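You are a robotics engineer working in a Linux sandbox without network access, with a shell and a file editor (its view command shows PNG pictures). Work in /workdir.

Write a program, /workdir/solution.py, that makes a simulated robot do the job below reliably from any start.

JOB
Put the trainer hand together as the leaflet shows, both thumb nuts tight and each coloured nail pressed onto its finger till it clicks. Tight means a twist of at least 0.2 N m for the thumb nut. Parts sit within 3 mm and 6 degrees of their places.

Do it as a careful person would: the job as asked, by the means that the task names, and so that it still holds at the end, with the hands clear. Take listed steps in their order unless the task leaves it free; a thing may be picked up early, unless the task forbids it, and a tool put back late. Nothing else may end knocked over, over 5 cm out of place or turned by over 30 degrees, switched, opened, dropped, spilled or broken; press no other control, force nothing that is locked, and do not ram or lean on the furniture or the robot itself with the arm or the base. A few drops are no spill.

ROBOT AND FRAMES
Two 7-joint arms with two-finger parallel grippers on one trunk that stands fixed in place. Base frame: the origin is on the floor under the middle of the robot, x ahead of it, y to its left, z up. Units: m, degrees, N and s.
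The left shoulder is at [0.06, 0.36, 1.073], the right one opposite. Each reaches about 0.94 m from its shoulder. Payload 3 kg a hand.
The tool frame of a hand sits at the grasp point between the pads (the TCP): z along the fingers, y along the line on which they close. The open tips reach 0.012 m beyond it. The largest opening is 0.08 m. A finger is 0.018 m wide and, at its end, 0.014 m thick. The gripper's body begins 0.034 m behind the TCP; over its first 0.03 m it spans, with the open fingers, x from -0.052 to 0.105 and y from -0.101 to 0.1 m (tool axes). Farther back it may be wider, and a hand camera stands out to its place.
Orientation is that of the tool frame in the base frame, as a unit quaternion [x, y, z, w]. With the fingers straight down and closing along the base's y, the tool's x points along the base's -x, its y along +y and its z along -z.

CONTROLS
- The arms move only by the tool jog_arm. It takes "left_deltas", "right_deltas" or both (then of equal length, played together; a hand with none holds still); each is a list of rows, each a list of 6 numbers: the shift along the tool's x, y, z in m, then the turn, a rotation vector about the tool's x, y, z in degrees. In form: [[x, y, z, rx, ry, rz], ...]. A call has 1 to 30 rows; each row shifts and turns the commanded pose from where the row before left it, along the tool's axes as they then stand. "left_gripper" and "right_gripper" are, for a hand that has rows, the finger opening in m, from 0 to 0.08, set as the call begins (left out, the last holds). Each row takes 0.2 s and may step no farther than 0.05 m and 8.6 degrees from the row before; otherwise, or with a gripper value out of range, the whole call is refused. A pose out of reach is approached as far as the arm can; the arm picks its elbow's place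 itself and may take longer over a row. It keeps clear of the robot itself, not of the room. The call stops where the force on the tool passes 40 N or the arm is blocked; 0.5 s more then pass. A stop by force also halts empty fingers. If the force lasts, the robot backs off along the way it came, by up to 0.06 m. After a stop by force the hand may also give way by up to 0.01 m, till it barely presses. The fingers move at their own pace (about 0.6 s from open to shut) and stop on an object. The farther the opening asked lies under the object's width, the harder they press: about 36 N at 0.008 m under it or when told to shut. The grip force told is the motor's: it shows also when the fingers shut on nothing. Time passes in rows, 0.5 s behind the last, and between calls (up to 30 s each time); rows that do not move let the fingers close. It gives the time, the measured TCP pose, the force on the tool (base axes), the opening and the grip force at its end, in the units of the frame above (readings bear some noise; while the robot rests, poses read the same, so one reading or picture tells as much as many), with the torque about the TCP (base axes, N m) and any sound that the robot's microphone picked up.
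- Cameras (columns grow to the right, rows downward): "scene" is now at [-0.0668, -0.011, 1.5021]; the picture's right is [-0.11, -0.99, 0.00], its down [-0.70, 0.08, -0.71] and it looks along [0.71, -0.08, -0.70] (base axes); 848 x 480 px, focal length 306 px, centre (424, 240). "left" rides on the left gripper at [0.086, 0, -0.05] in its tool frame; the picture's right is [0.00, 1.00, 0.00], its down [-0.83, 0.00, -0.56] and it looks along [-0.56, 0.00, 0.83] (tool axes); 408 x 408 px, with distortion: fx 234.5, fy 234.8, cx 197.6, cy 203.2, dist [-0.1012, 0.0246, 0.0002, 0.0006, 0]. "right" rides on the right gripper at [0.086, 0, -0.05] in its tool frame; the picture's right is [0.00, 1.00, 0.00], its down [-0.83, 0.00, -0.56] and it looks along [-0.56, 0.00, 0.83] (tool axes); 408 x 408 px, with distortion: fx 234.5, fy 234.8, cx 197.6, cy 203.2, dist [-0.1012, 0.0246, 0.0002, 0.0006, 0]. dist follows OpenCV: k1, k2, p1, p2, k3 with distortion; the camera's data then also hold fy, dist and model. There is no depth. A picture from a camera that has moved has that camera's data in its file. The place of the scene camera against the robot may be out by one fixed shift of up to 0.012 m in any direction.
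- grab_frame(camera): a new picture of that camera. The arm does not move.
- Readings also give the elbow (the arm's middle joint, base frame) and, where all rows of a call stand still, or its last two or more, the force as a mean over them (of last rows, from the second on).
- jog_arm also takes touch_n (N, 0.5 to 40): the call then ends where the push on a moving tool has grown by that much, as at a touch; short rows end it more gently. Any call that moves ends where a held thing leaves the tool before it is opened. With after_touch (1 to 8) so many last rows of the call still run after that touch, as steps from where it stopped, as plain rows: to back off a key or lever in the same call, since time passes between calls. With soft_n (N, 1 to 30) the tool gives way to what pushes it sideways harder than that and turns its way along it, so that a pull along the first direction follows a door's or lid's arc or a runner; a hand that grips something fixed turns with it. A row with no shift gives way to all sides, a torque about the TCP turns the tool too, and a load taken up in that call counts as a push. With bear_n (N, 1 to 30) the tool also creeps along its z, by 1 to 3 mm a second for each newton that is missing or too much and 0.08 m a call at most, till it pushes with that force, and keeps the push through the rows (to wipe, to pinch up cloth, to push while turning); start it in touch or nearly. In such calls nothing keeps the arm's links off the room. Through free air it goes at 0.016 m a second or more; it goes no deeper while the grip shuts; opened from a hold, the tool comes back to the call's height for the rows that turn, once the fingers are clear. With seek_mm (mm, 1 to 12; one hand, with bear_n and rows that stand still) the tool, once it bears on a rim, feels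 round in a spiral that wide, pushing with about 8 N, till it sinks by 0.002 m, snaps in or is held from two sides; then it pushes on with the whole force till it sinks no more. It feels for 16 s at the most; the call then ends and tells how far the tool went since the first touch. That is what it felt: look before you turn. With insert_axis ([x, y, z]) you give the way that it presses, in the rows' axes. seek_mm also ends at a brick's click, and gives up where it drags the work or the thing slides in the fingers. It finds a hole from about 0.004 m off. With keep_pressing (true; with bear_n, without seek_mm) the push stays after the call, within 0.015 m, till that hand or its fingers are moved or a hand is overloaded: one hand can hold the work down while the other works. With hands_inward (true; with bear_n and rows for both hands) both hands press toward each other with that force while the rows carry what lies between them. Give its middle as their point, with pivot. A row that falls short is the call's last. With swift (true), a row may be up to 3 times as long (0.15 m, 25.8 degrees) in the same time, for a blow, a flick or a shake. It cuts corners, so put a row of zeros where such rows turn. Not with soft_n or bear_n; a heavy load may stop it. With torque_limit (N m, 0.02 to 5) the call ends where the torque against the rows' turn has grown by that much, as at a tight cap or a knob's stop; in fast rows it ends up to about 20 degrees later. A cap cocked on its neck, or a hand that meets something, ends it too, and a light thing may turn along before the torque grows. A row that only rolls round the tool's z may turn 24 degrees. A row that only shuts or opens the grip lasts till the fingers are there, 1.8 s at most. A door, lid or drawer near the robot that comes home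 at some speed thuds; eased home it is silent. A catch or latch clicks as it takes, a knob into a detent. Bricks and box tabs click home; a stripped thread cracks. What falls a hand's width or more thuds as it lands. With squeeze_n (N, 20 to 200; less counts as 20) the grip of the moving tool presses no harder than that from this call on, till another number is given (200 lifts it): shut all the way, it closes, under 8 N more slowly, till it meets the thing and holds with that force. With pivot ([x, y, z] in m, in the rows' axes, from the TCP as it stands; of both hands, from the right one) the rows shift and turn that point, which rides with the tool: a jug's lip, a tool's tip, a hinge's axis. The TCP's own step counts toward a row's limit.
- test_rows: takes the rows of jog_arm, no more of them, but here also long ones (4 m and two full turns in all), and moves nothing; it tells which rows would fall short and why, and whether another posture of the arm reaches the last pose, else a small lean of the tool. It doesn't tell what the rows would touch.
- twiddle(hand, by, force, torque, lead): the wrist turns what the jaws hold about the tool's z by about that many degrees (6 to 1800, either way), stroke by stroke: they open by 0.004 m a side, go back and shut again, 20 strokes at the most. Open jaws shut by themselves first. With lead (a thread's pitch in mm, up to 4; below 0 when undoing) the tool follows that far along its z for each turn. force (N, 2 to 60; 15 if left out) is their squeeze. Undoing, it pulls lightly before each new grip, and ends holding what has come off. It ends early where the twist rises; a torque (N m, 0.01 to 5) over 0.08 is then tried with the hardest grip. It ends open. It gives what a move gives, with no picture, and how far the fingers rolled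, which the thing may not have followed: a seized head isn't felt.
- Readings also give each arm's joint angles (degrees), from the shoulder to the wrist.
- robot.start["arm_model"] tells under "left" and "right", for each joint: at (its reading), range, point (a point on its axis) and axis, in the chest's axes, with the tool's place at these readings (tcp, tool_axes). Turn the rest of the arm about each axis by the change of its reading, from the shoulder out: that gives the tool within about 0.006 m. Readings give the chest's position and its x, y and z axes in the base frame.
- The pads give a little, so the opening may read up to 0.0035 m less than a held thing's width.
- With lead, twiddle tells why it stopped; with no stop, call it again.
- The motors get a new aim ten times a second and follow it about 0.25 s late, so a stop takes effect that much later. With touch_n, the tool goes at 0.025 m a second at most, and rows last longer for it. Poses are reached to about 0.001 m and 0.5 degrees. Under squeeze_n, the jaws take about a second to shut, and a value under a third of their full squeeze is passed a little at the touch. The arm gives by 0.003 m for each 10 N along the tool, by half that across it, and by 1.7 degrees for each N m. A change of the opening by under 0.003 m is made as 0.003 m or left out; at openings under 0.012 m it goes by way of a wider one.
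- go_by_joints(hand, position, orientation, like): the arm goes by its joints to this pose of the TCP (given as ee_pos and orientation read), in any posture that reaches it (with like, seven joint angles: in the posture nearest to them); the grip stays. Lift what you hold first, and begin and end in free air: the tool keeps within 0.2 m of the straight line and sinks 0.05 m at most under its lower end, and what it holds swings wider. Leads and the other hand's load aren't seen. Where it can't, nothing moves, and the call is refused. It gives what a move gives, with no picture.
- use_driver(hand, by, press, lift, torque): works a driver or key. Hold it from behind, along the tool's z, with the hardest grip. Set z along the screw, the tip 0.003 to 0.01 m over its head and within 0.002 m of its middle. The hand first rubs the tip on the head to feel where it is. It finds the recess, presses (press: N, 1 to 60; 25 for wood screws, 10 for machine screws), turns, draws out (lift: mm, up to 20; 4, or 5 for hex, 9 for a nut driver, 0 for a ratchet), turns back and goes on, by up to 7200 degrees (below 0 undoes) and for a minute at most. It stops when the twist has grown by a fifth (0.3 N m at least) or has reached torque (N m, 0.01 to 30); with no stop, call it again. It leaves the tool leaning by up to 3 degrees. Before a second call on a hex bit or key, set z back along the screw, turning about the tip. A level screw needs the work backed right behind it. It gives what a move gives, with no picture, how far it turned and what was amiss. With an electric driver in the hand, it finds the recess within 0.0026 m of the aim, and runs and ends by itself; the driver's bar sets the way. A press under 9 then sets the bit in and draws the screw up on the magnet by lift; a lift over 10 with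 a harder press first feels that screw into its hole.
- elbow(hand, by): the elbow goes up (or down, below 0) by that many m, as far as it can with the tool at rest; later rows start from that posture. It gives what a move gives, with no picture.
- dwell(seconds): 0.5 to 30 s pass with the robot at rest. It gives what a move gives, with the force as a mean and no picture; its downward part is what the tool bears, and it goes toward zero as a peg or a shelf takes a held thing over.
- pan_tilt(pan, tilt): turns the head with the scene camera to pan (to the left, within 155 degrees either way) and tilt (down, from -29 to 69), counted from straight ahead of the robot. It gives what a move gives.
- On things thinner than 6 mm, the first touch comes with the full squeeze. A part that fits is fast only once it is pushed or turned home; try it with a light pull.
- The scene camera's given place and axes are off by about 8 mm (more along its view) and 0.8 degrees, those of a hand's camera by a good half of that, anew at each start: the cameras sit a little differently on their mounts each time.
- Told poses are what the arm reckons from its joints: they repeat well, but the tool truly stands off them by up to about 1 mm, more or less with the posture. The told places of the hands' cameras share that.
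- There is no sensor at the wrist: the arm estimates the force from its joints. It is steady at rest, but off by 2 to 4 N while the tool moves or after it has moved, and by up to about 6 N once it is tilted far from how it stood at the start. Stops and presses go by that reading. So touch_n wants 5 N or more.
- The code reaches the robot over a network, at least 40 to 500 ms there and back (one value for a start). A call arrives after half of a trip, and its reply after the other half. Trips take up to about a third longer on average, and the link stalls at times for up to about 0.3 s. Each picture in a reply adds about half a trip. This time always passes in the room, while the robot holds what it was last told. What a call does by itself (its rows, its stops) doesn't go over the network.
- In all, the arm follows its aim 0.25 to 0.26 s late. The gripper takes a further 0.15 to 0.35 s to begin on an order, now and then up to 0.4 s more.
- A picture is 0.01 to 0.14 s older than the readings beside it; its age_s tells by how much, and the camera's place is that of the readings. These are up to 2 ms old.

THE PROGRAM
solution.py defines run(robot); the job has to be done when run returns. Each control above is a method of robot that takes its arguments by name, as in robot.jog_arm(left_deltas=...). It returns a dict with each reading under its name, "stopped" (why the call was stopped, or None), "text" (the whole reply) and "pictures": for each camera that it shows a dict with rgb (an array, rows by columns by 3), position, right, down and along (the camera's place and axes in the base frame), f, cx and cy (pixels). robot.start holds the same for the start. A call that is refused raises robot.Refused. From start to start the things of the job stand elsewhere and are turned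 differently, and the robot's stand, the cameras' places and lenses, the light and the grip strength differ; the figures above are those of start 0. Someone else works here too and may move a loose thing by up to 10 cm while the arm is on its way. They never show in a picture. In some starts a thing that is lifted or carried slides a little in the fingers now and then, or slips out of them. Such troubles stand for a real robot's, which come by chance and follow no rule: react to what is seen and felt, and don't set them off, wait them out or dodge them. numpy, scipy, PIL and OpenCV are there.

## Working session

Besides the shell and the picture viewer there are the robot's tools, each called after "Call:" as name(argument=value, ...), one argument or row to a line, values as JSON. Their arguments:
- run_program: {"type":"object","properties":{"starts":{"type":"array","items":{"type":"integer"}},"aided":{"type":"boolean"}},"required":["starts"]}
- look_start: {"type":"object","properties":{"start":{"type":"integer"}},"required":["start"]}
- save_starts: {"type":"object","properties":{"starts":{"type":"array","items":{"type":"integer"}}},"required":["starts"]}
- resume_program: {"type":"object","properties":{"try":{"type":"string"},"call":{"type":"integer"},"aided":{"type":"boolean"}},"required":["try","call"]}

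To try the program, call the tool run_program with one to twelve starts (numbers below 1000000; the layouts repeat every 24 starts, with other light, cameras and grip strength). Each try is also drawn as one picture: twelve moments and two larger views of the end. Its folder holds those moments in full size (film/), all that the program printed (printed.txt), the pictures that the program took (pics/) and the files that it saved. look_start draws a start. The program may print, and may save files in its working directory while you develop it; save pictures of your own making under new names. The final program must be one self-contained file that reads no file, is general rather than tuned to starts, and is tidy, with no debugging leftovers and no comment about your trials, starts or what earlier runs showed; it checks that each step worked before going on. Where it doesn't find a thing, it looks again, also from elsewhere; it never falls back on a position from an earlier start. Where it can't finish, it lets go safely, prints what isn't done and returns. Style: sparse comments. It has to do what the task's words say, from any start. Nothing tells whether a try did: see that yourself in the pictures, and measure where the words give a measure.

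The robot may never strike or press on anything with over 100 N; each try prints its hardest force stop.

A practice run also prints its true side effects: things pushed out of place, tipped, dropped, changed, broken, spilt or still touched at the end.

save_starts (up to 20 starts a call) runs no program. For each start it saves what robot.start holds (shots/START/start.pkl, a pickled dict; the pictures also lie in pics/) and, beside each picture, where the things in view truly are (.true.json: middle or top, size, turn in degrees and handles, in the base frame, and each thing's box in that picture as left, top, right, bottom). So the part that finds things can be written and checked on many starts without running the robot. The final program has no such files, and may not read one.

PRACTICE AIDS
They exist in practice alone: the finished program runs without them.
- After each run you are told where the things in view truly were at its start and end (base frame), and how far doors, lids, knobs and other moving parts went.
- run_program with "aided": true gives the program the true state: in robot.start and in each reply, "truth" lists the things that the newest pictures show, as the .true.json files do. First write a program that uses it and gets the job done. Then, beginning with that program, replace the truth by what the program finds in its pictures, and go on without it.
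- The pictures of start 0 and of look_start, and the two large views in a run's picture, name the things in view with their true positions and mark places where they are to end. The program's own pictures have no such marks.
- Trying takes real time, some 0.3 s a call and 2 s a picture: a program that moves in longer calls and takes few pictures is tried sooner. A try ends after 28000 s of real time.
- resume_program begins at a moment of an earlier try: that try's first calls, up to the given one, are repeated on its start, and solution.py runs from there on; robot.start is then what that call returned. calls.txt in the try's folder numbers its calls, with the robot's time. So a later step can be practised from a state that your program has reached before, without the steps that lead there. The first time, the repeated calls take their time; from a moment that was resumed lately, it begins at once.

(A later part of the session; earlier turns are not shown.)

Call:
run_program(
  starts=[2,3,21,8,5,17,0],
  aided=true,
)

```text
start 2: the program ran to its end; ended at 276 s after 144 calls; force stops 0; side effects: none; picture: runs/022_start2/film.png
truly, at the start (base frame, m): trainer hand base middle [0.768, -0.022, 0.777], turned -92.0 degrees; hand cushion middle [0.827, 0.192, 0.76], turned -93.0 degrees; trainer palm middle [0.83, 0.281, 0.766], turned -93.0 degrees; trainer hand back middle [0.835, 0.382, 0.76], turned -93.0 degrees; wrist cuff middle [0.659, 0.373, 0.755], turned 127.0 degrees; trainer thumb middle [0.81, -0.36, 0.762], turned -90.0 degrees; trainer medium finger middle [0.777, -0.152, 0.749], turned 178.0 degrees; trainer long finger middle [0.811, -0.26, 0.763], turned -90.0 degrees; trainer medium finger middle [0.638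, -0.36, 0.748], turned -5.0 degrees; trainer short finger middle [0.809, -0.31, 0.762], turned -90.0 degrees; thumb nut middle [0.717, 0.267, 0.755], turned 34.0 degrees; thumb nut middle [0.713, 0.205, 0.755], turned 0.0 degrees; purple trainer nail middle [0.701, -0.31, 0.763], turned -90.0 degrees; red trainer nail middle [0.701, -0.41, 0.763], turned -90.0 degrees; teal trainer nail middle [0.701, -0.21, 0.763], turned -90.0 degrees; yellow trainer nail middle [0.701, -0.26, 0.763], turned -90.0 degrees
truly, at the end (base frame, m): trainer hand base middle [0.768, -0.022, 0.777], turned -92.0 degrees; hand cushion middle [0.827, 0.192, 0.76], turned -93.0 degrees; trainer palm middle [0.83, 0.281, 0.766], turned -93.0 degrees; trainer hand back middle [0.835, 0.382, 0.76], turned -93.0 degrees; wrist cuff middle [0.659, 0.373, 0.755], turned 127.0 degrees; trainer thumb middle [0.81, -0.36, 0.762], turned -90.0 degrees; trainer medium finger middle [0.63, 0.019, 0.749], turned -90.0 degrees; trainer long finger middle [0.811, -0.26, 0.763], turned -90.0 degrees; trainer medium finger middle [0.638, -0.36, 0.748], turned -5.0 degrees; trainer short finger middle [0.81, -0.31, 0.762], turned -90.0 degrees; thumb nut middle [0.717, 0.267, 0.755], turned 34.0 degrees; thumb nut middle [0.729, 0.203, 0.755], turned 0.0 degrees; purple trainer nail middle [0.702, -0.31, 0.763], turned -90.0 degrees; red trainer nail middle [0.702, -0.41, 0.763], turned -90.0 degrees; teal trainer nail middle [0.705, -0.237, 0.751], turned 80.0 degrees; yellow trainer nail middle [0.702, -0.26, 0.763], turned -90.0 degrees
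truly, parts that move: pink mailer front wall turns from 90 (shut) to 0 (open) degrees: 0 at the start, 0 to 0 on the way, 0 at the end; pink mailer right front ear turns from 90 (shut) to 0 (open) degrees: -0 at the start, -0 to -0 on the way, -0 at the end; pink mailer left front ear turns from 90 (shut) to 0 (open) degrees: -0 at the start, -0 to -0 on the way, -0 at the end
Not done: cushion, palm, thumb, little finger, middle finger, index finger, ring finger, back, cuff, front nut, rear nut, purple nail, blue nail, teal nail, red nail, yellow nail
sim 276 s, cpu 51 s, calls 144

start 3: the program ran to its end; ended at 283 s after 142 calls; force stops 0; side effects: none; picture: runs/022_start3/film.png
truly, at the start (base frame, m): trainer hand base middle [0.785, -0.062, 0.777], turned -89.0 degrees; hand cushion middle [0.808, 0.113, 0.76], turned -85.0 degrees; trainer palm middle [0.799, 0.202, 0.766], turned -85.0 degrees; trainer hand back middle [0.79, 0.303, 0.76], turned -85.0 degrees; wrist cuff middle [0.668, 0.307, 0.758], turned 61.0 degrees; trainer thumb middle [0.81, -0.41, 0.762], turned -90.0 degrees; trainer medium finger middle [0.803, -0.249, 0.763], turned -119.0 degrees; trainer long finger middle [0.811, -0.31, 0.763], turned -90.0 degrees; trainer medium finger middle [0.644, -0.395, 0.749], turned -85.0 degrees; trainer short finger middle [0.809, -0.36, 0.762], turned -90.0 degrees; thumb nut middle [0.652, 0.209, 0.755], turned -172.0 degrees; thumb nut middle [0.675, 0.16, 0.755], turned -49.0 degrees; purple trainer nail middle [0.701, -0.36, 0.763], turned -90.0 degrees; red trainer nail middle [0.701, -0.46, 0.763], turned -90.0 degrees; teal trainer nail middle [0.701, -0.26, 0.763], turned -90.0 degrees; yellow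 trainer nail middle [0.701, -0.31, 0.763], turned -90.0 degrees
truly, at the end (base frame, m): trainer hand base middle [0.785, -0.062, 0.777], turned -89.0 degrees; hand cushion middle [0.808, 0.113, 0.76], turned -85.0 degrees; trainer palm middle [0.799, 0.202, 0.766], turned -85.0 degrees; trainer hand back middle [0.79, 0.303, 0.76], turned -85.0 degrees; wrist cuff middle [0.668, 0.307, 0.758], turned 61.0 degrees; trainer thumb middle [0.811, -0.41, 0.762], turned -90.0 degrees; trainer medium finger middle [0.803, -0.249, 0.763], turned -119.0 degrees; trainer long finger middle [0.811, -0.31, 0.763], turned -90.0 degrees; trainer medium finger middle [0.611, -0.028, 0.748], turned 180.0 degrees; trainer short finger middle [0.81, -0.36, 0.762], turned -90.0 degrees; thumb nut middle [0.652, 0.209, 0.755], turned -172.0 degrees; thumb nut middle [0.686, 0.16, 0.755], turned -49.0 degrees; purple trainer nail middle [0.702, -0.36, 0.763], turned -90.0 degrees; red trainer nail middle [0.702, -0.46, 0.763], turned -90.0 degrees; teal trainer nail middle [0.709, -0.28, 0.751], turned 96.0 degrees; yellow trainer nail middle [0.702, -0.31, 0.763], turned -90.0 degrees
truly, parts that move: pink mailer front wall turns from 90 (shut) to 0 (open) degrees: 0 at the start, 0 to 0 on the way, 0 at the end; pink mailer right front ear turns from 90 (shut) to 0 (open) degrees: -0 at the start, -0 to -0 on the way, -0 at the end; pink mailer left front ear turns from 90 (shut) to 0 (open) degrees: -0 at the start, -0 to -0 on the way, -0 at the end
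Not done: cushion, palm, thumb, little finger, middle finger, index finger, ring finger, back, cuff, front nut, rear nut, purple nail, blue nail, teal nail, red nail, yellow nail
sim 283 s, cpu 50 s, calls 142

start 21: the program ran to its end; ended at 216 s after 126 calls; force stops 0; side effects: none; picture: runs/022_start21/film.png
truly, at the start (base frame, m): trainer hand base middle [0.742, 0.026, 0.777], turned -91.0 degrees; hand cushion middle [0.83, 0.218, 0.76], turned -90.0 degrees; trainer palm middle [0.828, 0.307, 0.766], turned -90.0 degrees; trainer hand back middle [0.828, 0.408, 0.76], turned -90.0 degrees; wrist cuff middle [0.727, 0.428, 0.758], turned -17.0 degrees; trainer thumb middle [0.638, -0.286, 0.748], turned -154.0 degrees; trainer medium finger middle [0.71, -0.106, 0.749], turned 176.0 degrees; trainer long finger middle [0.789, -0.229, 0.762], turned 77.0 degrees; trainer medium finger middle [0.8, -0.366, 0.763], turned -94.0 degrees; trainer short finger middle [0.79, -0.296, 0.763], turned 132.0 degrees; thumb nut middle [0.675, 0.291, 0.755], turned 113.0 degrees; thumb nut middle [0.652, 0.401, 0.747], turned 9.0 degrees; purple trainer nail middle [0.698, -0.259, 0.763], turned -94.0 degrees; red trainer nail middle [0.691, -0.359, 0.763], turned -94.0 degrees; teal trainer nail middle [0.704, -0.16, 0.763], turned -94.0 degrees; yellow trainer nail middle [0.701, -0.21, 0.763], turned -94.0 degrees
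truly, at the end (base frame, m): trainer hand base middle [0.742, 0.026, 0.777], turned -91.0 degrees; hand cushion middle [0.83, 0.218, 0.76], turned -90.0 degrees; trainer palm middle [0.828, 0.307, 0.766], turned -90.0 degrees; trainer hand back middle [0.828, 0.408, 0.76], turned -90.0 degrees; wrist cuff middle [0.727, 0.428, 0.758], turned -17.0 degrees; trainer thumb middle [0.638, -0.286, 0.748], turned -154.0 degrees; trainer medium finger middle [0.79, -0.019, 0.762], turned 92.0 degrees; trainer long finger middle [0.789, -0.23, 0.762], turned 77.0 degrees; trainer medium finger middle [0.8, -0.367, 0.763], turned -94.0 degrees; trainer short finger middle [0.791, -0.296, 0.763], turned 133.0 degrees; thumb nut middle [0.692, 0.29, 0.755], turned 113.0 degrees; thumb nut middle [0.652, 0.401, 0.747], turned 9.0 degrees; purple trainer nail middle [0.698, -0.26, 0.763], turned -94.0 degrees; red trainer nail middle [0.692, -0.36, 0.763], turned -94.0 degrees; teal trainer nail middle [0.703, -0.185, 0.751], turned 83.0 degrees; yellow trainer nail middle [0.701, -0.21, 0.763], turned -94.0 degrees
truly, parts that move: pink mailer front wall turns from 90 (shut) to 0 (open) degrees: 0 at the start, 0 to 0 on the way, 0 at the end; pink mailer right front ear turns from 90 (shut) to 0 (open) degrees: -0 at the start, -0 to -0 on the way, -0 at the end
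Not done: cushion, palm, thumb, little finger, middle finger, index finger, ring finger, back, cuff, front nut, rear nut, purple nail, blue nail, teal nail, red nail, yellow nail
sim 216 s, cpu 50 s, calls 126

start 8: the program ran to its end; ended at 135 s after 70 calls; force stops 0; side effects: none; picture: runs/022_start8/film.png
truly, at the start (base frame, m): trainer hand base middle [0.756, -0.026, 0.777], turned -80.0 degrees; hand cushion middle [0.842, 0.147, 0.76], turned -89.0 degrees; trainer palm middle [0.839, 0.236, 0.766], turned -89.0 degrees; trainer hand back middle [0.837, 0.337, 0.76], turned -89.0 degrees; wrist cuff middle [0.652, 0.295, 0.75], turned -100.0 degrees; trainer thumb middle [0.821, -0.405, 0.763], turned -141.0 degrees; trainer medium finger middle [0.91, -0.393, 0.752], turned 163.0 degrees; trainer long finger middle [0.796, -0.274, 0.763], turned 85.0 degrees; trainer medium finger middle [0.651, -0.33, 0.748], turned 7.0 degrees; trainer short finger middle [0.811, -0.319, 0.762], turned 89.0 degrees; thumb nut middle [0.748, 0.305, 0.755], turned -135.0 degrees; thumb nut middle [0.654, 0.198, 0.747], turned -149.0 degrees; purple trainer nail middle [0.701, -0.31, 0.763], turned -90.0 degrees; red trainer nail middle [0.701, -0.41, 0.763], turned -90.0 degrees; teal trainer nail middle [0.701, -0.21, 0.763], turned -90.0 degrees; yellow trainer nail middle [0.701, -0.26, 0.763], turned -90.0 degrees
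truly, at the end (base frame, m): trainer hand base middle [0.756, -0.026, 0.777], turned -80.0 degrees; hand cushion middle [0.842, 0.147, 0.76], turned -89.0 degrees; trainer palm middle [0.839, 0.236, 0.766], turned -89.0 degrees; trainer hand back middle [0.837, 0.337, 0.76], turned -89.0 degrees; wrist cuff middle [0.652, 0.295, 0.75], turned -100.0 degrees; trainer thumb middle [0.821, -0.405, 0.763], turned -141.0 degrees; trainer medium finger middle [0.927, -0.395, 0.749], turned 84.0 degrees; trainer long finger middle [0.796, -0.274, 0.763], turned 85.0 degrees; trainer medium finger middle [0.651, -0.33, 0.748], turned 7.0 degrees; trainer short finger middle [0.811, -0.319, 0.762], turned 89.0 degrees; thumb nut middle [0.748, 0.305, 0.755], turned -135.0 degrees; thumb nut middle [0.654, 0.198, 0.747], turned -149.0 degrees; purple trainer nail middle [0.701, -0.31, 0.763], turned -90.0 degrees; red trainer nail middle [0.701, -0.41, 0.763], turned -90.0 degrees; teal trainer nail middle [0.701, -0.21, 0.763], turned -90.0 degrees; yellow trainer nail middle [0.701, -0.26, 0.763], turned -90.0 degrees
Stopped: the right arm did not get there: it fell short
Not done: cushion, palm, thumb, little finger, middle finger, index finger, ring finger, back, cuff, front nut, rear nut, purple nail, blue nail, teal nail, red nail, yellow nail
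sim 135 s, cpu 46 s, calls 70

start 5: the program ran to its end; ended at 276 s after 180 calls; force stops 0; side effects: none; picture: runs/022_start5/film.png
truly, at the start (base frame, m): trainer hand base middle [0.734, -0.016, 0.777], turned -71.0 degrees; hand cushion middle [0.839, 0.196, 0.76], turned -86.0 degrees; trainer palm middle [0.831, 0.285, 0.766], turned -86.0 degrees; trainer hand back middle [0.823, 0.386, 0.76], turned -86.0 degrees; wrist cuff middle [0.681, 0.379, 0.758], turned 91.0 degrees; trainer thumb middle [0.798, -0.416, 0.761], turned -26.0 degrees; trainer medium finger middle [0.903, -0.334, 0.756], turned -154.0 degrees; trainer long finger middle [0.822, -0.266, 0.763], turned -89.0 degrees; trainer medium finger middle [0.644, -0.366, 0.748], turned 177.0 degrees; trainer short finger middle [0.82, -0.341, 0.763], turned 88.0 degrees; thumb nut middle [0.677, 0.259, 0.755], turned -152.0 degrees; thumb nut middle [0.73, 0.285, 0.755], turned 157.0 degrees; purple trainer nail middle [0.713, -0.317, 0.763], turned -89.0 degrees; teal trainer nail middle [0.712, -0.217, 0.763], turned -89.0 degrees; yellow trainer nail middle [0.712, -0.267, 0.763], turned -89.0 degrees; blue trainer nail middle [0.713, -0.367, 0.763], turned -89.0 degrees
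truly, at the end (base frame, m): trainer hand base middle [0.734, -0.016, 0.777], turned -71.0 degrees; hand cushion middle [0.839, 0.196, 0.76], turned -86.0 degrees; trainer palm middle [0.831, 0.285, 0.766], turned -86.0 degrees; trainer hand back middle [0.823, 0.386, 0.76], turned -86.0 degrees; wrist cuff middle [0.681, 0.379, 0.758], turned 91.0 degrees; trainer thumb middle [0.746, 0.037, 0.772], turned -129.0 degrees; trainer medium finger middle [0.881, -0.331, 0.758], turned -139.0 degrees; trainer long finger middle [0.822, -0.266, 0.763], turned -89.0 degrees; trainer medium finger middle [0.644, -0.366, 0.748], turned 177.0 degrees; trainer short finger middle [0.82, -0.341, 0.763], turned 88.0 degrees; thumb nut middle [0.695, 0.261, 0.755], turned -152.0 degrees; thumb nut middle [0.73, 0.285, 0.755], turned 157.0 degrees; purple trainer nail middle [0.713, -0.317, 0.763], turned -89.0 degrees; red trainer nail middle [0.714, -0.417, 0.763], turned -89.0 degrees; teal trainer nail middle [0.719, -0.244, 0.751], turned 98.0 degrees; yellow trainer nail middle [0.712, -0.267, 0.763], turned -89.0 degrees
truly, parts that move: pink mailer front wall turns from 90 (shut) to 0 (open) degrees: 0 at the start, 0 to 0 on the way, 0 at the end; pink mailer right front ear turns from 90 (shut) to 0 (open) degrees: -0 at the start, -0 to -0 on the way, -0 at the end; pink mailer left front ear turns from 90 (shut) to 0 (open) degrees: -0 at the start, -0 to -0 on the way, -0 at the end; nail bar stool seat turns from 0 (shut) to 360 (open) degrees: 0 at the start, 0 to 0 on the way, 0 at the end
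Not done: cushion, palm, thumb, little finger, middle finger, index finger, ring finger, back, cuff, front nut, rear nut, purple nail, blue nail, teal nail, red nail, yellow nail
sim 276 s, cpu 56 s, calls 180

start 17: the program ran to its end; ended at 209 s after 117 calls; force stops 1, the hardest at 40 N; side effects: none; picture: runs/022_start17/film.png
truly, at the start (base frame, m): trainer hand base middle [0.758, 0.087, 0.777], turned 91.0 degrees; hand cushion middle [0.834, 0.286, 0.76], turned -82.0 degrees; trainer palm middle [0.82, 0.374, 0.766], turned -82.0 degrees; trainer hand back middle [0.805, 0.474, 0.76], turned -82.0 degrees; wrist cuff middle [0.692, 0.51, 0.755], turned -111.0 degrees; trainer thumb middle [0.782, -0.25, 0.758], turned -178.0 degrees; trainer medium finger middle [0.914, -0.217, 0.753], turned 102.0 degrees; trainer long finger middle [0.77, -0.156, 0.76], turned 134.0 degrees; trainer medium finger middle [0.813, -0.317, 0.763], turned -87.0 degrees; trainer short finger middle [0.652, -0.281, 0.748], turned -161.0 degrees; thumb nut middle [0.669, 0.315, 0.755], turned -43.0 degrees; thumb nut middle [0.665, 0.252, 0.749], turned -175.0 degrees; purple trainer nail middle [0.7, -0.222, 0.763], turned -87.0 degrees; red trainer nail middle [0.705, -0.322, 0.763], turned -87.0 degrees; teal trainer nail middle [0.696, -0.122, 0.763], turned -87.0 degrees; yellow trainer nail middle [0.698, -0.172, 0.763], turned -87.0 degrees
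truly, at the end (base frame, m): trainer hand base middle [0.758, 0.087, 0.777], turned 91.0 degrees; hand cushion middle [0.834, 0.286, 0.76], turned -82.0 degrees; trainer palm middle [0.82, 0.374, 0.766], turned -82.0 degrees; trainer hand back middle [0.805, 0.474, 0.76], turned -82.0 degrees; wrist cuff middle [0.692, 0.51, 0.755], turned -111.0 degrees; trainer thumb middle [0.689, -0.047, 0.748], turned -91.0 degrees; trainer medium finger middle [0.901, -0.205, 0.755], turned 96.0 degrees; trainer long finger middle [0.77, -0.156, 0.76], turned 134.0 degrees; trainer medium finger middle [0.813, -0.317, 0.763], turned -87.0 degrees; trainer short finger middle [0.652, -0.281, 0.748], turned -161.0 degrees; thumb nut middle [0.669, 0.315, 0.755], turned -43.0 degrees; thumb nut middle [0.659, 0.252, 0.747], turned -175.0 degrees; purple trainer nail middle [0.7, -0.222, 0.763], turned -87.0 degrees; red trainer nail middle [0.705, -0.322, 0.763], turned -87.0 degrees; teal trainer nail middle [0.696, -0.122, 0.763], turned -87.0 degrees; yellow trainer nail middle [0.698, -0.172, 0.763], turned -87.0 degrees
truly, parts that move: pink mailer right front ear turns from 90 (shut) to 0 (open) degrees: -0 at the start, -0 to -0 on the way, -0 at the end; pink mailer front wall turns from 90 (shut) to 0 (open) degrees: 0 at the start, 0 to 0 on the way, 0 at the end; nail bar stool seat turns from 0 (shut) to 360 (open) degrees: 0 at the start, 0 to 0 on the way, 0 at the end
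Not done: cushion, palm, thumb, little finger, middle finger, index finger, ring finger, back, cuff, front nut, rear nut, purple nail, blue nail, teal nail, red nail, yellow nail
sim 209 s, cpu 51 s, calls 117

start 0: the program ran to its end; ended at 187 s after 107 calls; force stops 0; side effects: none; picture: runs/022_start0/film.png
truly, at the start (base frame, m): trainer hand base middle [0.79, -0.049, 0.777], turned -101.0 degrees; hand cushion middle [0.88, 0.118, 0.76], turned -90.0 degrees; trainer palm middle [0.878, 0.207, 0.766], turned -90.0 degrees; trainer hand back middle [0.878, 0.308, 0.76], turned -90.0 degrees; wrist cuff middle [0.715, 0.314, 0.755], turned 169.0 degrees; trainer thumb middle [0.788, -0.378, 0.762], turned -89.0 degrees; trainer medium finger middle [0.831, -0.223, 0.76], turned -110.0 degrees; trainer long finger middle [0.788, -0.278, 0.763], turned -89.0 degrees; trainer medium finger middle [0.789, -0.428, 0.763], turned -89.0 degrees; trainer short finger middle [0.787, -0.328, 0.762], turned -89.0 degrees; thumb nut middle [0.724, 0.145, 0.755], turned -45.0 degrees; thumb nut middle [0.789, 0.288, 0.755], turned 94.0 degrees; purple trainer nail middle [0.679, -0.33, 0.763], turned -89.0 degrees; red trainer nail middle [0.68, -0.43, 0.763], turned -89.0 degrees; teal trainer nail middle [0.678, -0.23, 0.763], turned -89.0 degrees; yellow trainer nail middle [0.678, -0.28, 0.763], turned -89.0 degrees
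truly, at the end (base frame, m): trainer hand base middle [0.79, -0.049, 0.777], turned -101.0 degrees; hand cushion middle [0.881, 0.106, 0.76], turned -90.0 degrees; trainer palm middle [0.878, 0.207, 0.766], turned -90.0 degrees; trainer hand back middle [0.878, 0.308, 0.76], turned -90.0 degrees; wrist cuff middle [0.715, 0.314, 0.755], turned 169.0 degrees; trainer thumb middle [0.788, -0.378, 0.762], turned -89.0 degrees; trainer medium finger middle [0.811, -0.234, 0.762], turned -110.0 degrees; trainer long finger middle [0.788, -0.278, 0.763], turned -89.0 degrees; trainer medium finger middle [0.789, -0.428, 0.763], turned -89.0 degrees; trainer short finger middle [0.787, -0.328, 0.762], turned -89.0 degrees; thumb nut middle [0.724, 0.145, 0.755], turned -45.0 degrees; thumb nut middle [0.771, 0.287, 0.755], turned 94.0 degrees; purple trainer nail middle [0.679, -0.33, 0.763], turned -89.0 degrees; red trainer nail middle [0.681, -0.43, 0.763], turned -89.0 degrees; teal trainer nail middle [0.687, -0.254, 0.751], turned 112.0 degrees; yellow trainer nail middle [0.679, -0.28, 0.763], turned -89.0 degrees
truly, parts that move: pink mailer front wall turns from 90 (shut) to 0 (open) degrees: 0 at the start, 0 to 0 on the way, 0 at the end; pink mailer right front ear turns from 90 (shut) to 0 (open) degrees: -0 at the start, -0 to -0 on the way, -0 at the end; nail bar stool seat turns from 0 (shut) to 360 (open) degrees: 0 at the start, 0 to 0 on the way, 0 at the end
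Not done: cushion, palm, thumb, little finger, middle finger, index finger, ring finger, back, cuff, front nut, rear nut, purple nail, blue nail, teal nail, red nail, yellow nail
sim 187 s, cpu 50 s, calls 107
```

```bash
cd /workdir; for s in 2 3 21 8 5 17 0; do echo "=== $s"; sed -n '/survey/,$p' runs/022_start$s/trace.txt | grep -v "grasp\|track_base" | cut -c1-170 | sed 's/ the force on.*asked//; s/jog_arm //' ; done
```

```text
=== 2
  41   101 survey edge (-0.001,0.556) missing [] shift (-95,50,0)
  41   101 PART ring finger
  46   112 inspect ring finger True score0.88 n334 area1249 err(0.5,0.6,-0.1) yaw-89.0 tilt 90/90 at(778,-152,749) gap0.23
  46   112  pick ring finger r G(39,-10,7) lean1/90 open4 room2.9 c4.8 unsquare
  52   121  put_down ring finger r G(39,-10,7) lean1/90 open4 room2.9 c4.8 unsquare
  57   130  put_down at(610,0,750)
  61   135 inspect ring finger True score0.81 n362 area1288 err(-0.6,0.3,-0.5) yaw-89.1 tilt 89/90 at(609,1,748) gap0.21
  61   135  nudge ring finger l shift(18,-0,-0) lean0 c0.0
  64   146   ~ {'touch_n': 5} row 8 (left hand): touch  F (0,0,0) z30.0 gap0.0 []
  64   146      went (-0.4,0.1,0.2) F (0,0,0)
  65   148      went (17.5,-1.0,0.1) F (-2,0,5)
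  70   153 inspect ring finger True score0.81 n360 area1321 err(-0.6,0.8,-0.4) yaw-90.0 tilt 88/90 at(626,1,749) gap0.28
  70   153  nudge ring finger l shift(18,0,-0) lean0 c0.8
  72   159   ~ {'touch_n': 5} row 8 (left hand): touch  F (-0,0,0) z29.9 gap0.0 []
  72   159      went (0.8,-0.5,-0.1) F (-0,0,0)
  73   161      went (17.8,-0.8,-0.0) F (-2,-1,5)
  78   165 inspect ring finger True score0.68 n361 area1345 err(-0.6,0.6,-0.1) yaw-90.0 tilt 89/90 at(643,1,749) gap0.28
  78   165  nudge ring finger l shift(-12,0,0) lean0 c0.8
  80   172   ~ {'touch_n': 5} row 8 (left hand): touch  F (-1,1,1) z30.2 gap0.0 []
  80   172      went (0.8,-1.3,-0.0) F (-1,1,1)
  81   174      went (-10.0,-0.6,-0.0) F (2,1,6)
  86   179 inspect ring finger True score0.82 n366 area1323 err(-0.7,1.0,-0.3) yaw-89.8 tilt 89/90 at(632,1,749) gap0.27
  86   179  nudge ring finger l shift(18,0,-0) lean0 c1.5
  88   185   ~ {'touch_n': 5} row 8 (left hand): touch  F (-2,-0,0) z30.1 gap0.0 []
  88   185      went (0.4,-0.7,0.0) F (-2,-0,0)
  89   187      went (18.0,-2.0,-0.1) F (-2,-1,6)
  95   194 inspect ring finger True score0.72 n360 area1355 err(-0.2,0.2,-0.3) yaw-90.1 tilt 88/90 at(649,0,749) gap0.24
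  95   194 nudge ring finger l shift(-20,0,0) lean0 c1.5
  97   200  ~ {'touch_n': 5} row 8 (left hand): touch  F (-1,1,0) z30.0 gap0.0 []
  97   200     went (1.0,-1.0,-0.2) F (-1,1,0)
  98   202     went (-18.3,-0.8,-0.1) F (1,1,4)
 104   208 inspect ring finger True score0.80 n364 area1323 err(-1.0,1.0,-0.2) yaw-90.1 tilt 88/90 at(629,-0,749) gap0.29
 108   212 inspect ring finger True score0.82 n364 area1325 err(-1.1,0.8,-0.2) yaw-90.1 tilt 88/90 at(629,-0,749) gap0.31
 108   212 nudge ring finger l shift(0,20,0) lean0 c0.0
 110   218  ~ {'touch_n': 5} row 8 (left hand): touch  F (0,1,0) z29.9 gap0.0 []
 110   218     went (0.6,-0.5,-0.3) F (0,1,0)
 111   221     went (0.4,18.9,-0.1) F (0,-1,4)
 116   225 inspect ring finger True score0.82 n368 area1331 err(-0.9,0.0,-0.3) yaw-90.2 tilt 89/90 at(630,19,749) gap0.31
 121   235 inspect teal nail True score0.95 n116 area346 err(-0.7,0.3,0.4) yaw-0.1 tilt 1/0 at(701,-210,763) gap0.36
 121   235 nudge teal nail r shift(-0,-20,0) lean0 c0.0
 123   241  ~ {'touch_n': 5} row 8 (right hand): touch  F (1,-2,0) z39.5 gap0.0 []
 123   241     went (0.7,0.4,-0.1) F (1,-2,0)
 124   244     went (0.6,-21.1,-1.1) F (3,-0,6)
 129   248 inspect teal nail True score0.72 n150 area355 err(-0.6,-0.1,1.0) yaw-180.0 tilt 179/179 at(704,-237,752) gap0.01
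 134   257 inspect front nut True score0.87 n220 area472 err(-0.7,0.4,1.6) yaw0.0 tilt 1/0 at(712,205,758) gap0.49
 134   257 nudge front nut l shift(20,-4,0) lean0 c0.0
 136   264  ~ {'touch_n': 5} row 8 (left hand): touch  F (-0,1,1) z34.1 gap0.0 []
 136   264     went (-0.1,-0.9,-1.6) F (-0,1,1)
 137   266     went (19.8,-3.9,-1.4) F (-3,2,6)
 142   271 inspect front nut True score0.87 n222 area459 err(-0.8,0.2,1.7) yaw0.0 tilt 1/0 at(728,203,758) gap0.48
=== 3
  41   100 survey edge (-0.002,0.557) missing [] shift (-110,15,0)
  41   100 PART ring finger
  46   108 inspect ring finger True score0.77 n410 area1304 err(0.4,0.7,-0.6) yaw-88.8 tilt 89/90 at(645,-394,748) gap0.33
  46   108  pick ring finger r G(32,-10,8) lean7/82 open12 room0.8 c7.2 unsquare
  52   120  put_down ring finger r G(32,-10,8) lean7/82 open12 room0.8 c7.2 unsquare
  58   133  put_down at(750,-400,755)
  63   140 inspect ring finger True score0.87 n302 area1429 err(0.7,0.0,0.2) yaw-179.8 tilt 179/179 at(765,-401,756) gap0.29
  63   140  pick ring finger r G(67,0,-1) lean1/180 open7 room2.6 c5.4
  69   151  hand_over 
  72   159   look_in_hand score0.81/0.86/0.88 n87 moved(-2.4,0.1,0.1)(0.1,-0.7,0.2) err(1.2,1.6,0.9) yaw-105.8 tilt 90/90
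  77   173  hand_over ring finger l G(39,0,14) lean-1/0 open-18 room0.0 c1.0
  77   173  put_down ring finger l G(39,0,14) lean-1/0 open-18 room0.0 c1.0
  83   190  put_down at(630,-50,747)
  89   201 inspect ring finger True score0.86 n395 area1382 err(0.8,0.8,-0.6) yaw0.3 tilt 1/0 at(631,-47,747) gap0.44
  93   206 inspect ring finger True score0.86 n399 area1374 err(0.6,1.1,-0.6) yaw0.3 tilt 1/0 at(631,-47,747) gap0.41
  93   206 nudge ring finger r shift(-20,-0,0) lean0 c0.0
  95   212  ~ {'touch_n': 5} row 8 (right hand): touch  F (0,-0,3) z27.7 gap0.0 []
  95   212     went (0.2,-0.1,0.5) F (0,-0,3)
  96   214     went (-19.5,0.4,0.5) F (1,0,6)
 101   218 inspect ring finger True score0.86 n397 area1379 err(0.7,0.4,-0.6) yaw0.3 tilt 1/0 at(612,-47,747) gap0.41
 105   222 inspect ring finger True score0.86 n398 area1379 err(1.1,0.6,-0.7) yaw0.3 tilt 1/0 at(612,-46,747) gap0.41
 105   222 nudge ring finger r shift(-0,20,0) lean0 c0.0
 107   228  ~ {'touch_n': 5} row 8 (right hand): touch  F (-1,-1,2) z27.5 gap0.0 []
 107   228     went (0.6,0.8,0.5) F (-1,-1,2)
 108   230     went (0.4,20.1,0.8) F (1,-2,5)
 113   235 inspect ring finger True score0.87 n400 area1385 err(0.7,0.8,-0.6) yaw0.3 tilt 1/0 at(612,-27,747) gap0.42
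 117   241 inspect teal nail True score0.94 n119 area351 err(0.8,0.4,-0.2) yaw0.3 tilt 2/0 at(702,-260,763) gap0.33
 117   241 nudge teal nail r shift(0,-20,0) lean0 c0.1
 119   247  ~ {'touch_n': 5} row 8 (right hand): touch  F (-11,-3,26) z38.9 gap0.0 []
 119   247     went (0.7,-0.4,0.5) F (-11,-3,26)
 120   250     went (-0.1,-20.7,-0.3) F (-0,-1,4)
 125   255 inspect teal nail True score0.76 n146 area367 err(1.0,0.0,1.3) yaw179.6 tilt 179/179 at(710,-280,752) gap0.13
 130   263 inspect front nut True score0.85 n222 area457 err(-0.5,-0.6,0.7) yaw0.0 tilt 1/0 at(674,159,757) gap0.45
 130   263 nudge front nut l shift(20,0,0) lean0 c0.0
 132   269  ~ {'touch_n': 5} row 8 (left hand): touch  F (1,1,0) z34.8 gap0.0 []
 132   269     went (-0.3,-1.3,-0.6) F (1,1,0)
 133   271     went (19.3,-0.6,-0.7) F (-4,0,6)
 139   277 inspect front nut True score0.79 n228 area451 err(-0.4,-0.0,0.9) yaw0.0 tilt 2/0 at(686,160,758) gap0.40
=== 21
  41    95 survey edge (-0.000,0.556) missing [] shift (-70,0,0)
  41    95 PART ring finger
  46   104 inspect ring finger True score0.87 n343 area1252 err(0.5,0.0,-0.5) yaw-88.8 tilt 88/90 at(710,-106,749) gap0.35
  46   104  pick ring finger r G(39,-10,8) lean6/82 open12 room0.4 c7.0 unsquare
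  52   113  put_down ring finger r G(39,-10,8) lean6/82 open12 room0.4 c7.0 unsquare
  57   122  put_down at(770,-25,761)
  63   127 inspect ring finger True score0.84 n337 area1152 err(-0.1,0.5,-0.2) yaw-90.0 tilt 90/90 at(770,-21,763) gap0.34
  63   127  nudge ring finger r shift(0,-18,-0) lean8 c1.7
  65   134   ~ {'touch_n': 5} row 8 (right hand): touch  F (0,-1,2) z46.5 gap0.0 []
  65   134      went (-0.2,-0.1,0.3) F (0,-1,2)
  66   136      went (0.4,-18.2,0.8) F (-2,0,6)
  71   140 inspect ring finger True score0.86 n398 area1263 err(0.2,-0.2,-1.1) yaw-0.4 tilt 0/0 at(770,-37,760) gap0.35
  75   144 inspect ring finger True score0.87 n395 area1273 err(0.1,0.2,-0.9) yaw-0.4 tilt 0/0 at(770,-37,761) gap0.34
  75   144 nudge ring finger r shift(-1,20,0) lean8 c1.7
  77   150  ~ {'touch_n': 5} row 8 (right hand): touch  F (1,-1,2) z43.4 gap0.0 []
  77   150     went (0.4,-0.2,1.1) F (1,-1,2)
  78   152     went (0.8,18.5,1.0) F (0,-3,6)
  84   158 inspect ring finger True score0.88 n397 area1270 err(0.2,0.4,-0.9) yaw-0.3 tilt 0/0 at(770,-19,761) gap0.37
  89   162 inspect ring finger True score0.87 n397 area1268 err(0.4,0.4,-0.9) yaw-0.3 tilt 0/0 at(770,-19,761) gap0.36
  89   162 nudge ring finger r shift(20,1,0) lean16 c3.5
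  91   169  ~ {'touch_n': 5} row 8 (right hand): touch  F (2,-1,2) z45.2 gap0.0 []
  91   169     went (-0.3,0.7,0.9) F (2,-1,2)
  92   171     went (20.2,0.6,0.8) F (-1,-0,3)
  99   178 inspect ring finger True score0.87 n397 area1294 err(0.6,0.6,-1.4) yaw-0.3 tilt 0/0 at(791,-18,760) gap0.32
 103   182 inspect teal nail True score0.96 n117 area343 err(0.0,0.8,0.1) yaw0.5 tilt 3/0 at(704,-159,763) gap0.36
 103   182 nudge teal nail r shift(-1,-20,0) lean0 c0.0
 105   188  ~ {'touch_n': 5} row 8 (right hand): touch  F (-0,0,1) z38.7 gap0.0 []
 105   188     went (0.5,0.5,0.0) F (-0,0,1)
 106   190     went (-1.1,-21.9,-2.3) F (-0,-0,1)
 111   194 inspect teal nail True score0.76 n153 area356 err(0.0,0.4,0.9) yaw-180.0 tilt 179/179 at(703,-185,752) gap0.01
 116   201 inspect front nut True score0.87 n224 area480 err(-0.9,-0.1,1.3) yaw0.0 tilt 1/0 at(674,291,758) gap0.47
 116   201 nudge front nut l shift(20,-0,0) lean0 c0.1
 118   206  ~ {'touch_n': 5} row 8 (left hand): touch  F (1,1,1) z34.3 gap0.0 []
 118   206     went (0.8,0.3,-1.1) F (1,1,1)
 119   208     went (20.6,-0.4,-1.3) F (-5,-0,8)
 124   212 inspect front nut True score0.80 n222 area433 err(-0.4,0.3,1.3) yaw0.0 tilt 1/0 at(692,290,758) gap0.40
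=== 8
  41    93 survey edge (0.000,0.557) missing [] shift (-70,-20,0)
  41    93 PART ring finger
  46   103 inspect ring finger False score0.74 n381 area1190 true (910,-393,752)t17 (651,-330,748)t0
  50   108 inspect ring finger False score0.88 n424 area1545 true (910,-393,752)t17 (651,-330,748)t0
  58   118 inspect ring finger True score0.82 n347 area1171 err(1.2,-0.5,-0.3) yaw1.1 tilt 18/17 at(911,-393,751) gap0.17
  58   118 bring !! Lost the jaws cannot get at the ring finger
  58   118 EXC the jaws cannot get at the ring finger
  58   118 recover 
  63   122 inspect ring finger True score0.81 n347 area1170 err(1.5,0.3,-0.5) yaw1.2 tilt 18/17 at(911,-393,751) gap0.15
  63   122 nudge ring finger r shift(-19,5,0) lean24 c6.6
  65   127     went (0.7,0.3,-0.0) F (-0,-1,4)
  66   129     went (-16.8,4.6,3.2) F (-0,-2,10)
  67   130 nudge !! Trouble the right arm did not get there: it fell short
=== 5
  41    92 survey edge (-0.001,0.556) missing [] shift (-35,40,0)
  41    92 PART thumb
  46    99 inspect thumb True score0.81 n383 area1267 err(-0.4,-0.8,-0.4) yaw2.6 tilt 19/18 at(798,-417,760) gap0.27
  50   104  pick thumb r G(19,0,18) lean23/8 open12 room3.3 c4.0
  56   114  place lift2.0 lean5 play6 c8.1
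  59   120   look_in_hand score0.80/0.81/0.81 n140 moved(-1.0,-0.1,0.8)(-0.1,0.3,0.6) err(1.4,-0.9,0.0) yaw-0.4 tilt 3/4
  61   122   thread True off(0.0,0.5,-0.4) F(-2,1,2) | hover base 0.75 n481 miss(-155.7,258.3)
  67   129 inspect thumb True score0.76 n336 area1080 err(0.5,0.3,-0.3) yaw-1.0 tilt 22/23 seat(3.4,4.2,21.7)
  72   138  pick thumb l G(34,0,14) lean7/15 open12 room14.9 c0.5
  78   145  place lift2.0 lean12 play6 c2.8
  81   147   look_in_hand score0.61/0.54/0.55 n63 moved(-1.0,0.1,0.4)(0.1,0.4,0.0) err(1.2,-1.3,-0.5) yaw0.8 tilt 3/4
  83   150   thread True off(-0.1,-0.8,-0.2) F(-1,-1,0) | hover base 0.75 n484 miss(-154.2,260.2)
  89   155 inspect thumb True score0.81 n303 area1001 err(-0.1,-0.4,-0.3) yaw-0.4 tilt 22/23 seat(4.3,4.4,22.3)
  89   155  pick thumb l G(35,0,14) lean1/23 open12 room15.8 c0.2
  95   163  place lift2.0 lean20 play6 c2.8
  98   165   look_in_hand score0.79/0.86/0.87 n51 moved(-3.3,0.3,0.7)(0.2,1.2,-0.2) err(2.7,-2.5,-0.9) yaw-0.1 tilt 2/4
 100   166   look_in_hand score0.87/0.88/0.88 n50 moved(-0.3,-0.0,0.3)(0.1,0.4,0.0) err(2.6,-3.3,-1.0) yaw-0.1 tilt 8/10
 102   168   thread True off(-0.4,0.0,-0.3) F(1,-1,-0) | hover base 0.77 n479 miss(-152.8,258.9)
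 108   174 inspect thumb True score0.80 n304 area989 err(-0.7,-0.4,0.6) yaw-0.2 tilt 22/23 seat(4.7,5.5,22.5)
 108   174  nudge thumb l shift(1,-12,0) lean0 c0.1
 110   180      went (0.4,0.0,-3.4) F (-0,0,1)
 111   182      went (0.7,-11.7,-6.5) F (-1,2,3)
 116   186 inspect thumb True score0.83 n303 area1016 err(-0.5,0.2,-0.4) yaw0.6 tilt 17/17 seat(15.0,-1.2,17.1)
 116   186 PART ring finger
 121   197 inspect ring finger True score0.74 n394 area1212 err(0.1,0.1,-0.5) yaw-0.5 tilt 2/0 at(903,-334,755) gap0.22
 121   197  nudge ring finger r shift(-11,-5,0) lean24 c6.7
 123   204   ~ {'touch_n': 5} row 8 (right hand): touch  F (-1,2,2) z37.9 gap0.0 []
 123   204      went (-0.1,0.1,0.5) F (-1,2,2)
 124   205      went (-8.4,-5.0,0.5) F (2,4,5)
 129   208 inspect ring finger True score0.79 n389 area1257 err(-0.1,0.0,-0.1) yaw0.1 tilt 2/0 at(895,-339,755) gap0.41
 133   212 inspect ring finger True score0.80 n390 area1272 err(0.2,-0.0,-0.5) yaw-0.1 tilt 2/0 at(895,-339,755) gap0.38
 133   212 nudge ring finger r shift(-17,-11,0) lean24 c5.7
 135   217  ~ {'touch_n': 5} row 7 (right hand): touch  F (-2,1,4) z40.3 gap0.0 []
 135   217     went (0.2,-0.5,0.6) F (-2,1,4)
 136   219     went (-14.9,-11.5,2.2) F (-2,2,8)
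 141   223 inspect ring finger True score0.81 n396 area1286 err(0.7,-0.3,-0.6) yaw-0.9 tilt 48/48 at(889,-344,757) gap0.17
 145   226 inspect ring finger True score0.84 n410 area1299 err(0.7,-0.7,-0.8) yaw-0.7 tilt 47/48 at(889,-345,757) gap0.19
 145   226 nudge ring finger r shift(-11,17,0) lean24 c4.8
 147   232  ~ {'touch_n': 5} row 8 (right hand): touch  F (-0,0,3) z44.7 gap0.0 []
 147   232     went (0.4,-0.7,0.9) F (-0,0,3)
 148   234     went (-7.8,15.3,1.0) F (2,-4,8)
 153   238 inspect ring finger True score0.84 n399 area1307 err(0.3,0.3,-0.4) yaw-1.2 tilt 50/49 at(882,-330,757) gap0.22
 157   241 inspect teal nail True score0.93 n116 area345 err(-0.5,-0.1,0.5) yaw-0.5 tilt 2/0 at(711,-217,763) gap0.35
 157   241 nudge teal nail r shift(0,-20,0) lean0 c0.0
 159   247  ~ {'touch_n': 5} row 8 (right hand): touch  F (-2,4,2) z38.1 gap0.0 []
 159   247     went (0.2,0.3,-0.4) F (-2,4,2)
 160   249     went (0.2,-21.9,-1.8) F (-2,-1,3)
 165   253 inspect teal nail True score0.76 n146 area353 err(0.2,-0.2,0.3) yaw179.1 tilt 179/179 at(719,-244,751) gap0.09
 170   260 inspect front nut True score0.88 n223 area493 err(-0.7,0.1,1.3) yaw0.0 tilt 1/0 at(676,259,758) gap0.47
 170   260 nudge front nut l shift(20,3,0) lean0 c0.1
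 172   266  ~ {'touch_n': 5} row 8 (left hand): touch  F (1,1,0) z34.4 gap0.0 []
 172   266     went (1.0,-0.3,-0.9) F (1,1,0)
 173   268     went (20.0,1.5,-1.1) F (-2,0,5)
 178   272 inspect front nut True score0.78 n220 area442 err(-0.6,-0.2,0.9) yaw0.0 tilt 1/0 at(694,261,758) gap0.46
=== 17
  41    99 survey edge (-0.000,0.556) missing [] shift (-85,-70,0)
  41    99 PART thumb
  46   107 inspect thumb True score0.82 n401 area1251 err(-0.4,-0.4,0.3) yaw0.0 tilt 32/32 at(782,-250,758) gap0.18
  46   107  pick thumb r G(32,-6,16) lean3/35 open12 room0.7 c7.6 unsquare
  52   117  put_down thumb r G(32,-6,16) lean3/35 open12 room0.7 c7.6 unsquare
  57   130  put_down at(690,-50,747)
  62   137 inspect thumb True score0.83 n363 area1302 err(0.2,-0.9,-0.3) yaw0.3 tilt 1/0 at(689,-48,747) gap0.37
  62   137 PART ring finger
  66   143 inspect ring finger True score0.88 n321 area1065 err(0.6,-1.7,-0.1) yaw0.4 tilt 8/7 at(915,-219,752) gap0.34
  70   146 inspect ring finger True score0.88 n324 area1070 err(0.4,-0.8,0.5) yaw0.5 tilt 8/7 at(914,-218,753) gap0.40
  70   146 nudge ring finger r shift(-4,20,0) lean24 c5.2
  72   151     went (-0.3,0.5,-2.9) F (-3,0,3)
  73   153     went (-2.6,19.8,-4.0) F (-2,-1,4)
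  78   157 inspect ring finger True score0.90 n310 area1045 err(0.7,-0.4,-0.0) yaw-0.3 tilt 7/7 at(915,-204,753) gap0.36
  82   161 inspect ring finger True score0.88 n318 area1050 err(1.1,-0.9,-0.2) yaw-0.4 tilt 7/7 at(915,-205,752) gap0.43
  82   161 nudge ring finger r shift(-20,-2,0) lean24 c5.4
  84   165     went (0.0,0.5,-2.3) F (0,1,3)
  85   167     went (-17.0,-1.5,-3.1) F (2,2,8)
  90   171 inspect ring finger True score0.59 n269 area915 err(-0.1,-0.6,-1.4) yaw0.3 tilt 175/9 at(901,-206,754) gap-0.37
  94   175 inspect teal nail True score0.93 n116 area351 err(-0.0,0.1,-0.6) yaw-0.3 tilt 2/0 at(696,-122,762) gap0.33
  94   175 nudge teal nail r shift(1,-20,0) lean0 c0.1
  96   180  ~ {'touch_n': 5} row 8 (right hand): touch  F (-0,0,1) z38.0 gap0.0 []
  96   180     went (0.4,-0.2,0.8) F (-0,0,1)
  97   181  ~ {'bear_n': 5} row 3 (right hand): the force on the tool passed its limit at 40 N (the readings are from after the stop)  F (-1,1,2) z38.3 gap10.0 []
  97   181     went (0.6,-2.6,1.1) F (-1,1,2)
 102   185 inspect teal nail True score0.92 n115 area342 err(0.3,-0.8,-0.6) yaw-0.2 tilt 2/0 at(696,-123,762) gap0.31
 107   193 inspect front nut True score0.82 n224 area484 err(-1.0,0.4,1.7) yaw0.0 tilt 16/14 at(664,252,752) gap0.30
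 107   193 nudge front nut l shift(-20,1,0) lean0 c0.1
 109   198  ~ {'touch_n': 5} row 5 (left hand): touch  F (-0,-0,-2) z39.6 gap0.0 []
 109   198     went (0.5,0.5,6.8) F (-0,-0,-2)
 110   200     went (-17.6,1.2,-6.5) F (3,1,3)
 115   205 inspect front nut True score0.89 n208 area508 err(-0.5,0.3,1.4) yaw0.0 tilt 1/0 at(658,252,750) gap0.50
=== 0
  41    94 survey edge (0.000,0.605) missing [] shift (-50,25,0)
  41    94 PART cushion
  46    99 inspect cushion True score0.93 n419 area4188 err(-1.2,-0.4,0.4) yaw-0.2 tilt 0/0 at(879,118,760) gap0.04
  46    99  nudge cushion l shift(-0,-12,0) lean32 c9.9
  48   104      went (0.0,-0.8,-0.5) F (-0,3,2)
  49   106      went (0.8,-12.4,-0.6) F (3,4,4)
  54   110 inspect cushion True score0.92 n416 area4213 err(-1.3,-0.0,0.1) yaw-0.2 tilt 0/0 at(880,106,760) gap0.04
  59   120 inspect ring finger True score0.86 n384 area1326 err(-0.5,-0.3,-0.7) yaw-0.2 tilt 5/6 at(830,-223,759) gap0.39
  59   120 nudge ring finger r shift(-7,-19,0) lean0 c0.1
  61   126  ~ {'touch_n': 5} row 8 (right hand): touch  F (-0,0,2) z41.1 gap0.0 []
  61   126     went (0.2,0.1,1.2) F (-0,0,2)
  62   128     went (-5.8,-17.5,1.7) F (1,5,6)
  67   132 inspect ring finger True score0.88 n392 area1369 err(-0.9,0.2,0.2) yaw-0.1 tilt 6/6 at(826,-241,760) gap0.41
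  71   136 inspect ring finger True score0.86 n384 area1315 err(-0.8,0.5,0.0) yaw-0.1 tilt 6/6 at(826,-240,760) gap0.38
  71   136 nudge ring finger r shift(-19,7,0) lean0 c0.1
  73   141     went (0.4,0.0,0.6) F (-1,-0,6)
  74   144     went (-17.3,6.5,1.0) F (2,-0,3)
  79   148 inspect ring finger True score0.87 n387 area1340 err(-0.6,-0.1,-0.5) yaw-0.5 tilt 8/9 at(810,-234,761) gap0.40
  83   151 inspect teal nail True score0.92 n118 area343 err(-0.5,0.4,0.5) yaw-0.7 tilt 1/0 at(677,-230,763) gap0.34
  83   151 nudge teal nail r shift(0,-20,0) lean0 c0.1
  85   157  ~ {'touch_n': 5} row 8 (right hand): touch  F (1,1,2) z38.1 gap0.0 []
  85   157     went (0.9,0.3,-0.3) F (1,1,2)
  86   159     went (0.9,-21.6,-2.0) F (1,-1,2)
  91   163 inspect teal nail True score0.81 n146 area357 err(-0.1,0.8,0.5) yaw178.9 tilt 179/179 at(687,-253,752) gap0.11
  97   172 inspect front nut True score0.86 n222 area460 err(-0.9,0.0,1.3) yaw0.0 tilt 1/0 at(788,288,758) gap0.45
  97   172 nudge front nut l shift(-20,-0,0) lean0 c0.1
  99   177     went (-0.2,-0.1,-1.5) F (0,1,3)
 100   179     went (-18.6,-1.3,-1.6) F (2,-0,7)
 105   183 inspect front nut True score0.84 n219 area434 err(-1.3,-0.1,1.5) yaw0.0 tilt 1/0 at(770,287,758) gap0.44
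```

```bash
cd /workdir && cat dev/mont.py; ls runs/022_start8/pics | tail -12; ls runs/022_start5/pics | sed -n '30,70p' | tr '\n' ' '; ls runs/022_start17/pics | sed -n '30,70p' | tr '\n' ' '
```

```text
import sys, cv2, numpy as np
def mont(files, out, scale=2, cols=2, rot=False):
    ims=[]
    for f in files:
        im=cv2.imread(f) if isinstance(f,str) else f
        if rot: im=im[::-1,::-1]
        im=cv2.resize(im,None,fx=scale,fy=scale,interpolation=cv2.INTER_CUBIC)
        if isinstance(f,str): cv2.putText(im,f.split('/')[-1],(5,18),0,0.55,(0,255,255),1,cv2.LINE_AA)
        ims.append(im)
    H=max(i.shape[0] for i in ims); W=max(i.shape[1] for i in ims)
    rows=(len(ims)+cols-1)//cols
    o=np.zeros((rows*H,cols*W,3),np.uint8)
    for k,i in enumerate(ims): o[k//cols*H:k//cols*H+i.shape[0],k%cols*W:k%cols*W+i.shape[1]]=i
    cv2.imwrite(out,o)
if __name__=='__main__':
    mont(sys.argv[5:],sys.argv[1],float(sys.argv[2]),int(sys.argv[3]),bool(int(sys.argv[4])))
064_right.json
064_right.png
067_right.json
067_right.png
069_right.json
069_right.png
071_right.json
071_right.png
075_right.json
075_right.png
077_right.json
077_right.png
032_right.png 034_right.json 034_right.png 036_right.json 036_right.png 039_right.json 039_right.png 041_right.json 041_right.png 055_right.json 055_right.png 057_right.json 057_right.png 060_right.json 060_right.png 062_right.json 062_right.png 064_right.json 064_right.png 073_right.json 073_right.png 080_right.json 080_right.png 082_right.json 082_right.png 086_left.json 086_left.png 088_left.json 088_left.png 090_left.json 090_left.png 098_left.json 098_left.png 105_left.json 105_left.png 107_left.json 107_left.png 109_left.json 109_left.png 117_left.json 117_left.png 032_right.png 034_right.json 034_right.png 037_right.json 037_right.png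 039_right.json 039_right.png 042_right.json 042_right.png 056_right.json 056_right.png 058_right.json 058_right.png 061_right.json 061_right.png 076_right.json 076_right.png 078_right.json 078_right.png 080_right.json 080_right.png 082_right.json 082_right.png 085_right.json 085_right.png 087_right.json 087_right.png 094_right.json 094_right.png 096_right.json 096_right.png 098_right.json 098_right.png 100_right.json 100_right.png 108_right.json 108_right.png 110_right.json 110_right.png 112_right.json 112_right.png 
```

```bash
cd /workdir && ls runs/022_start5/pics/*.png | sed -n '37,48p' | xargs -n1 basename | tr '\n' ' '; a=$(ls runs/022_start5/pics/*right.png | tail -8 | head -1); b=$(ls runs/022_start5/pics/*right.png | tail -3 | head -1); python3 dev/mont.py tmp/m.png 1.3 3 1 runs/022_start8/pics/064_right.png runs/022_start8/pics/077_right.png runs/022_start8/pics/039_right.png $a $b runs/022_start17/pics/078_right.png
```

```text
126_left.png 128_left.png 135_left.png 137_left.png 141_right.png 143_right.png 150_right.png 152_right.png 154_right.png 156_right.png 163_right.png 165_right.png 
```

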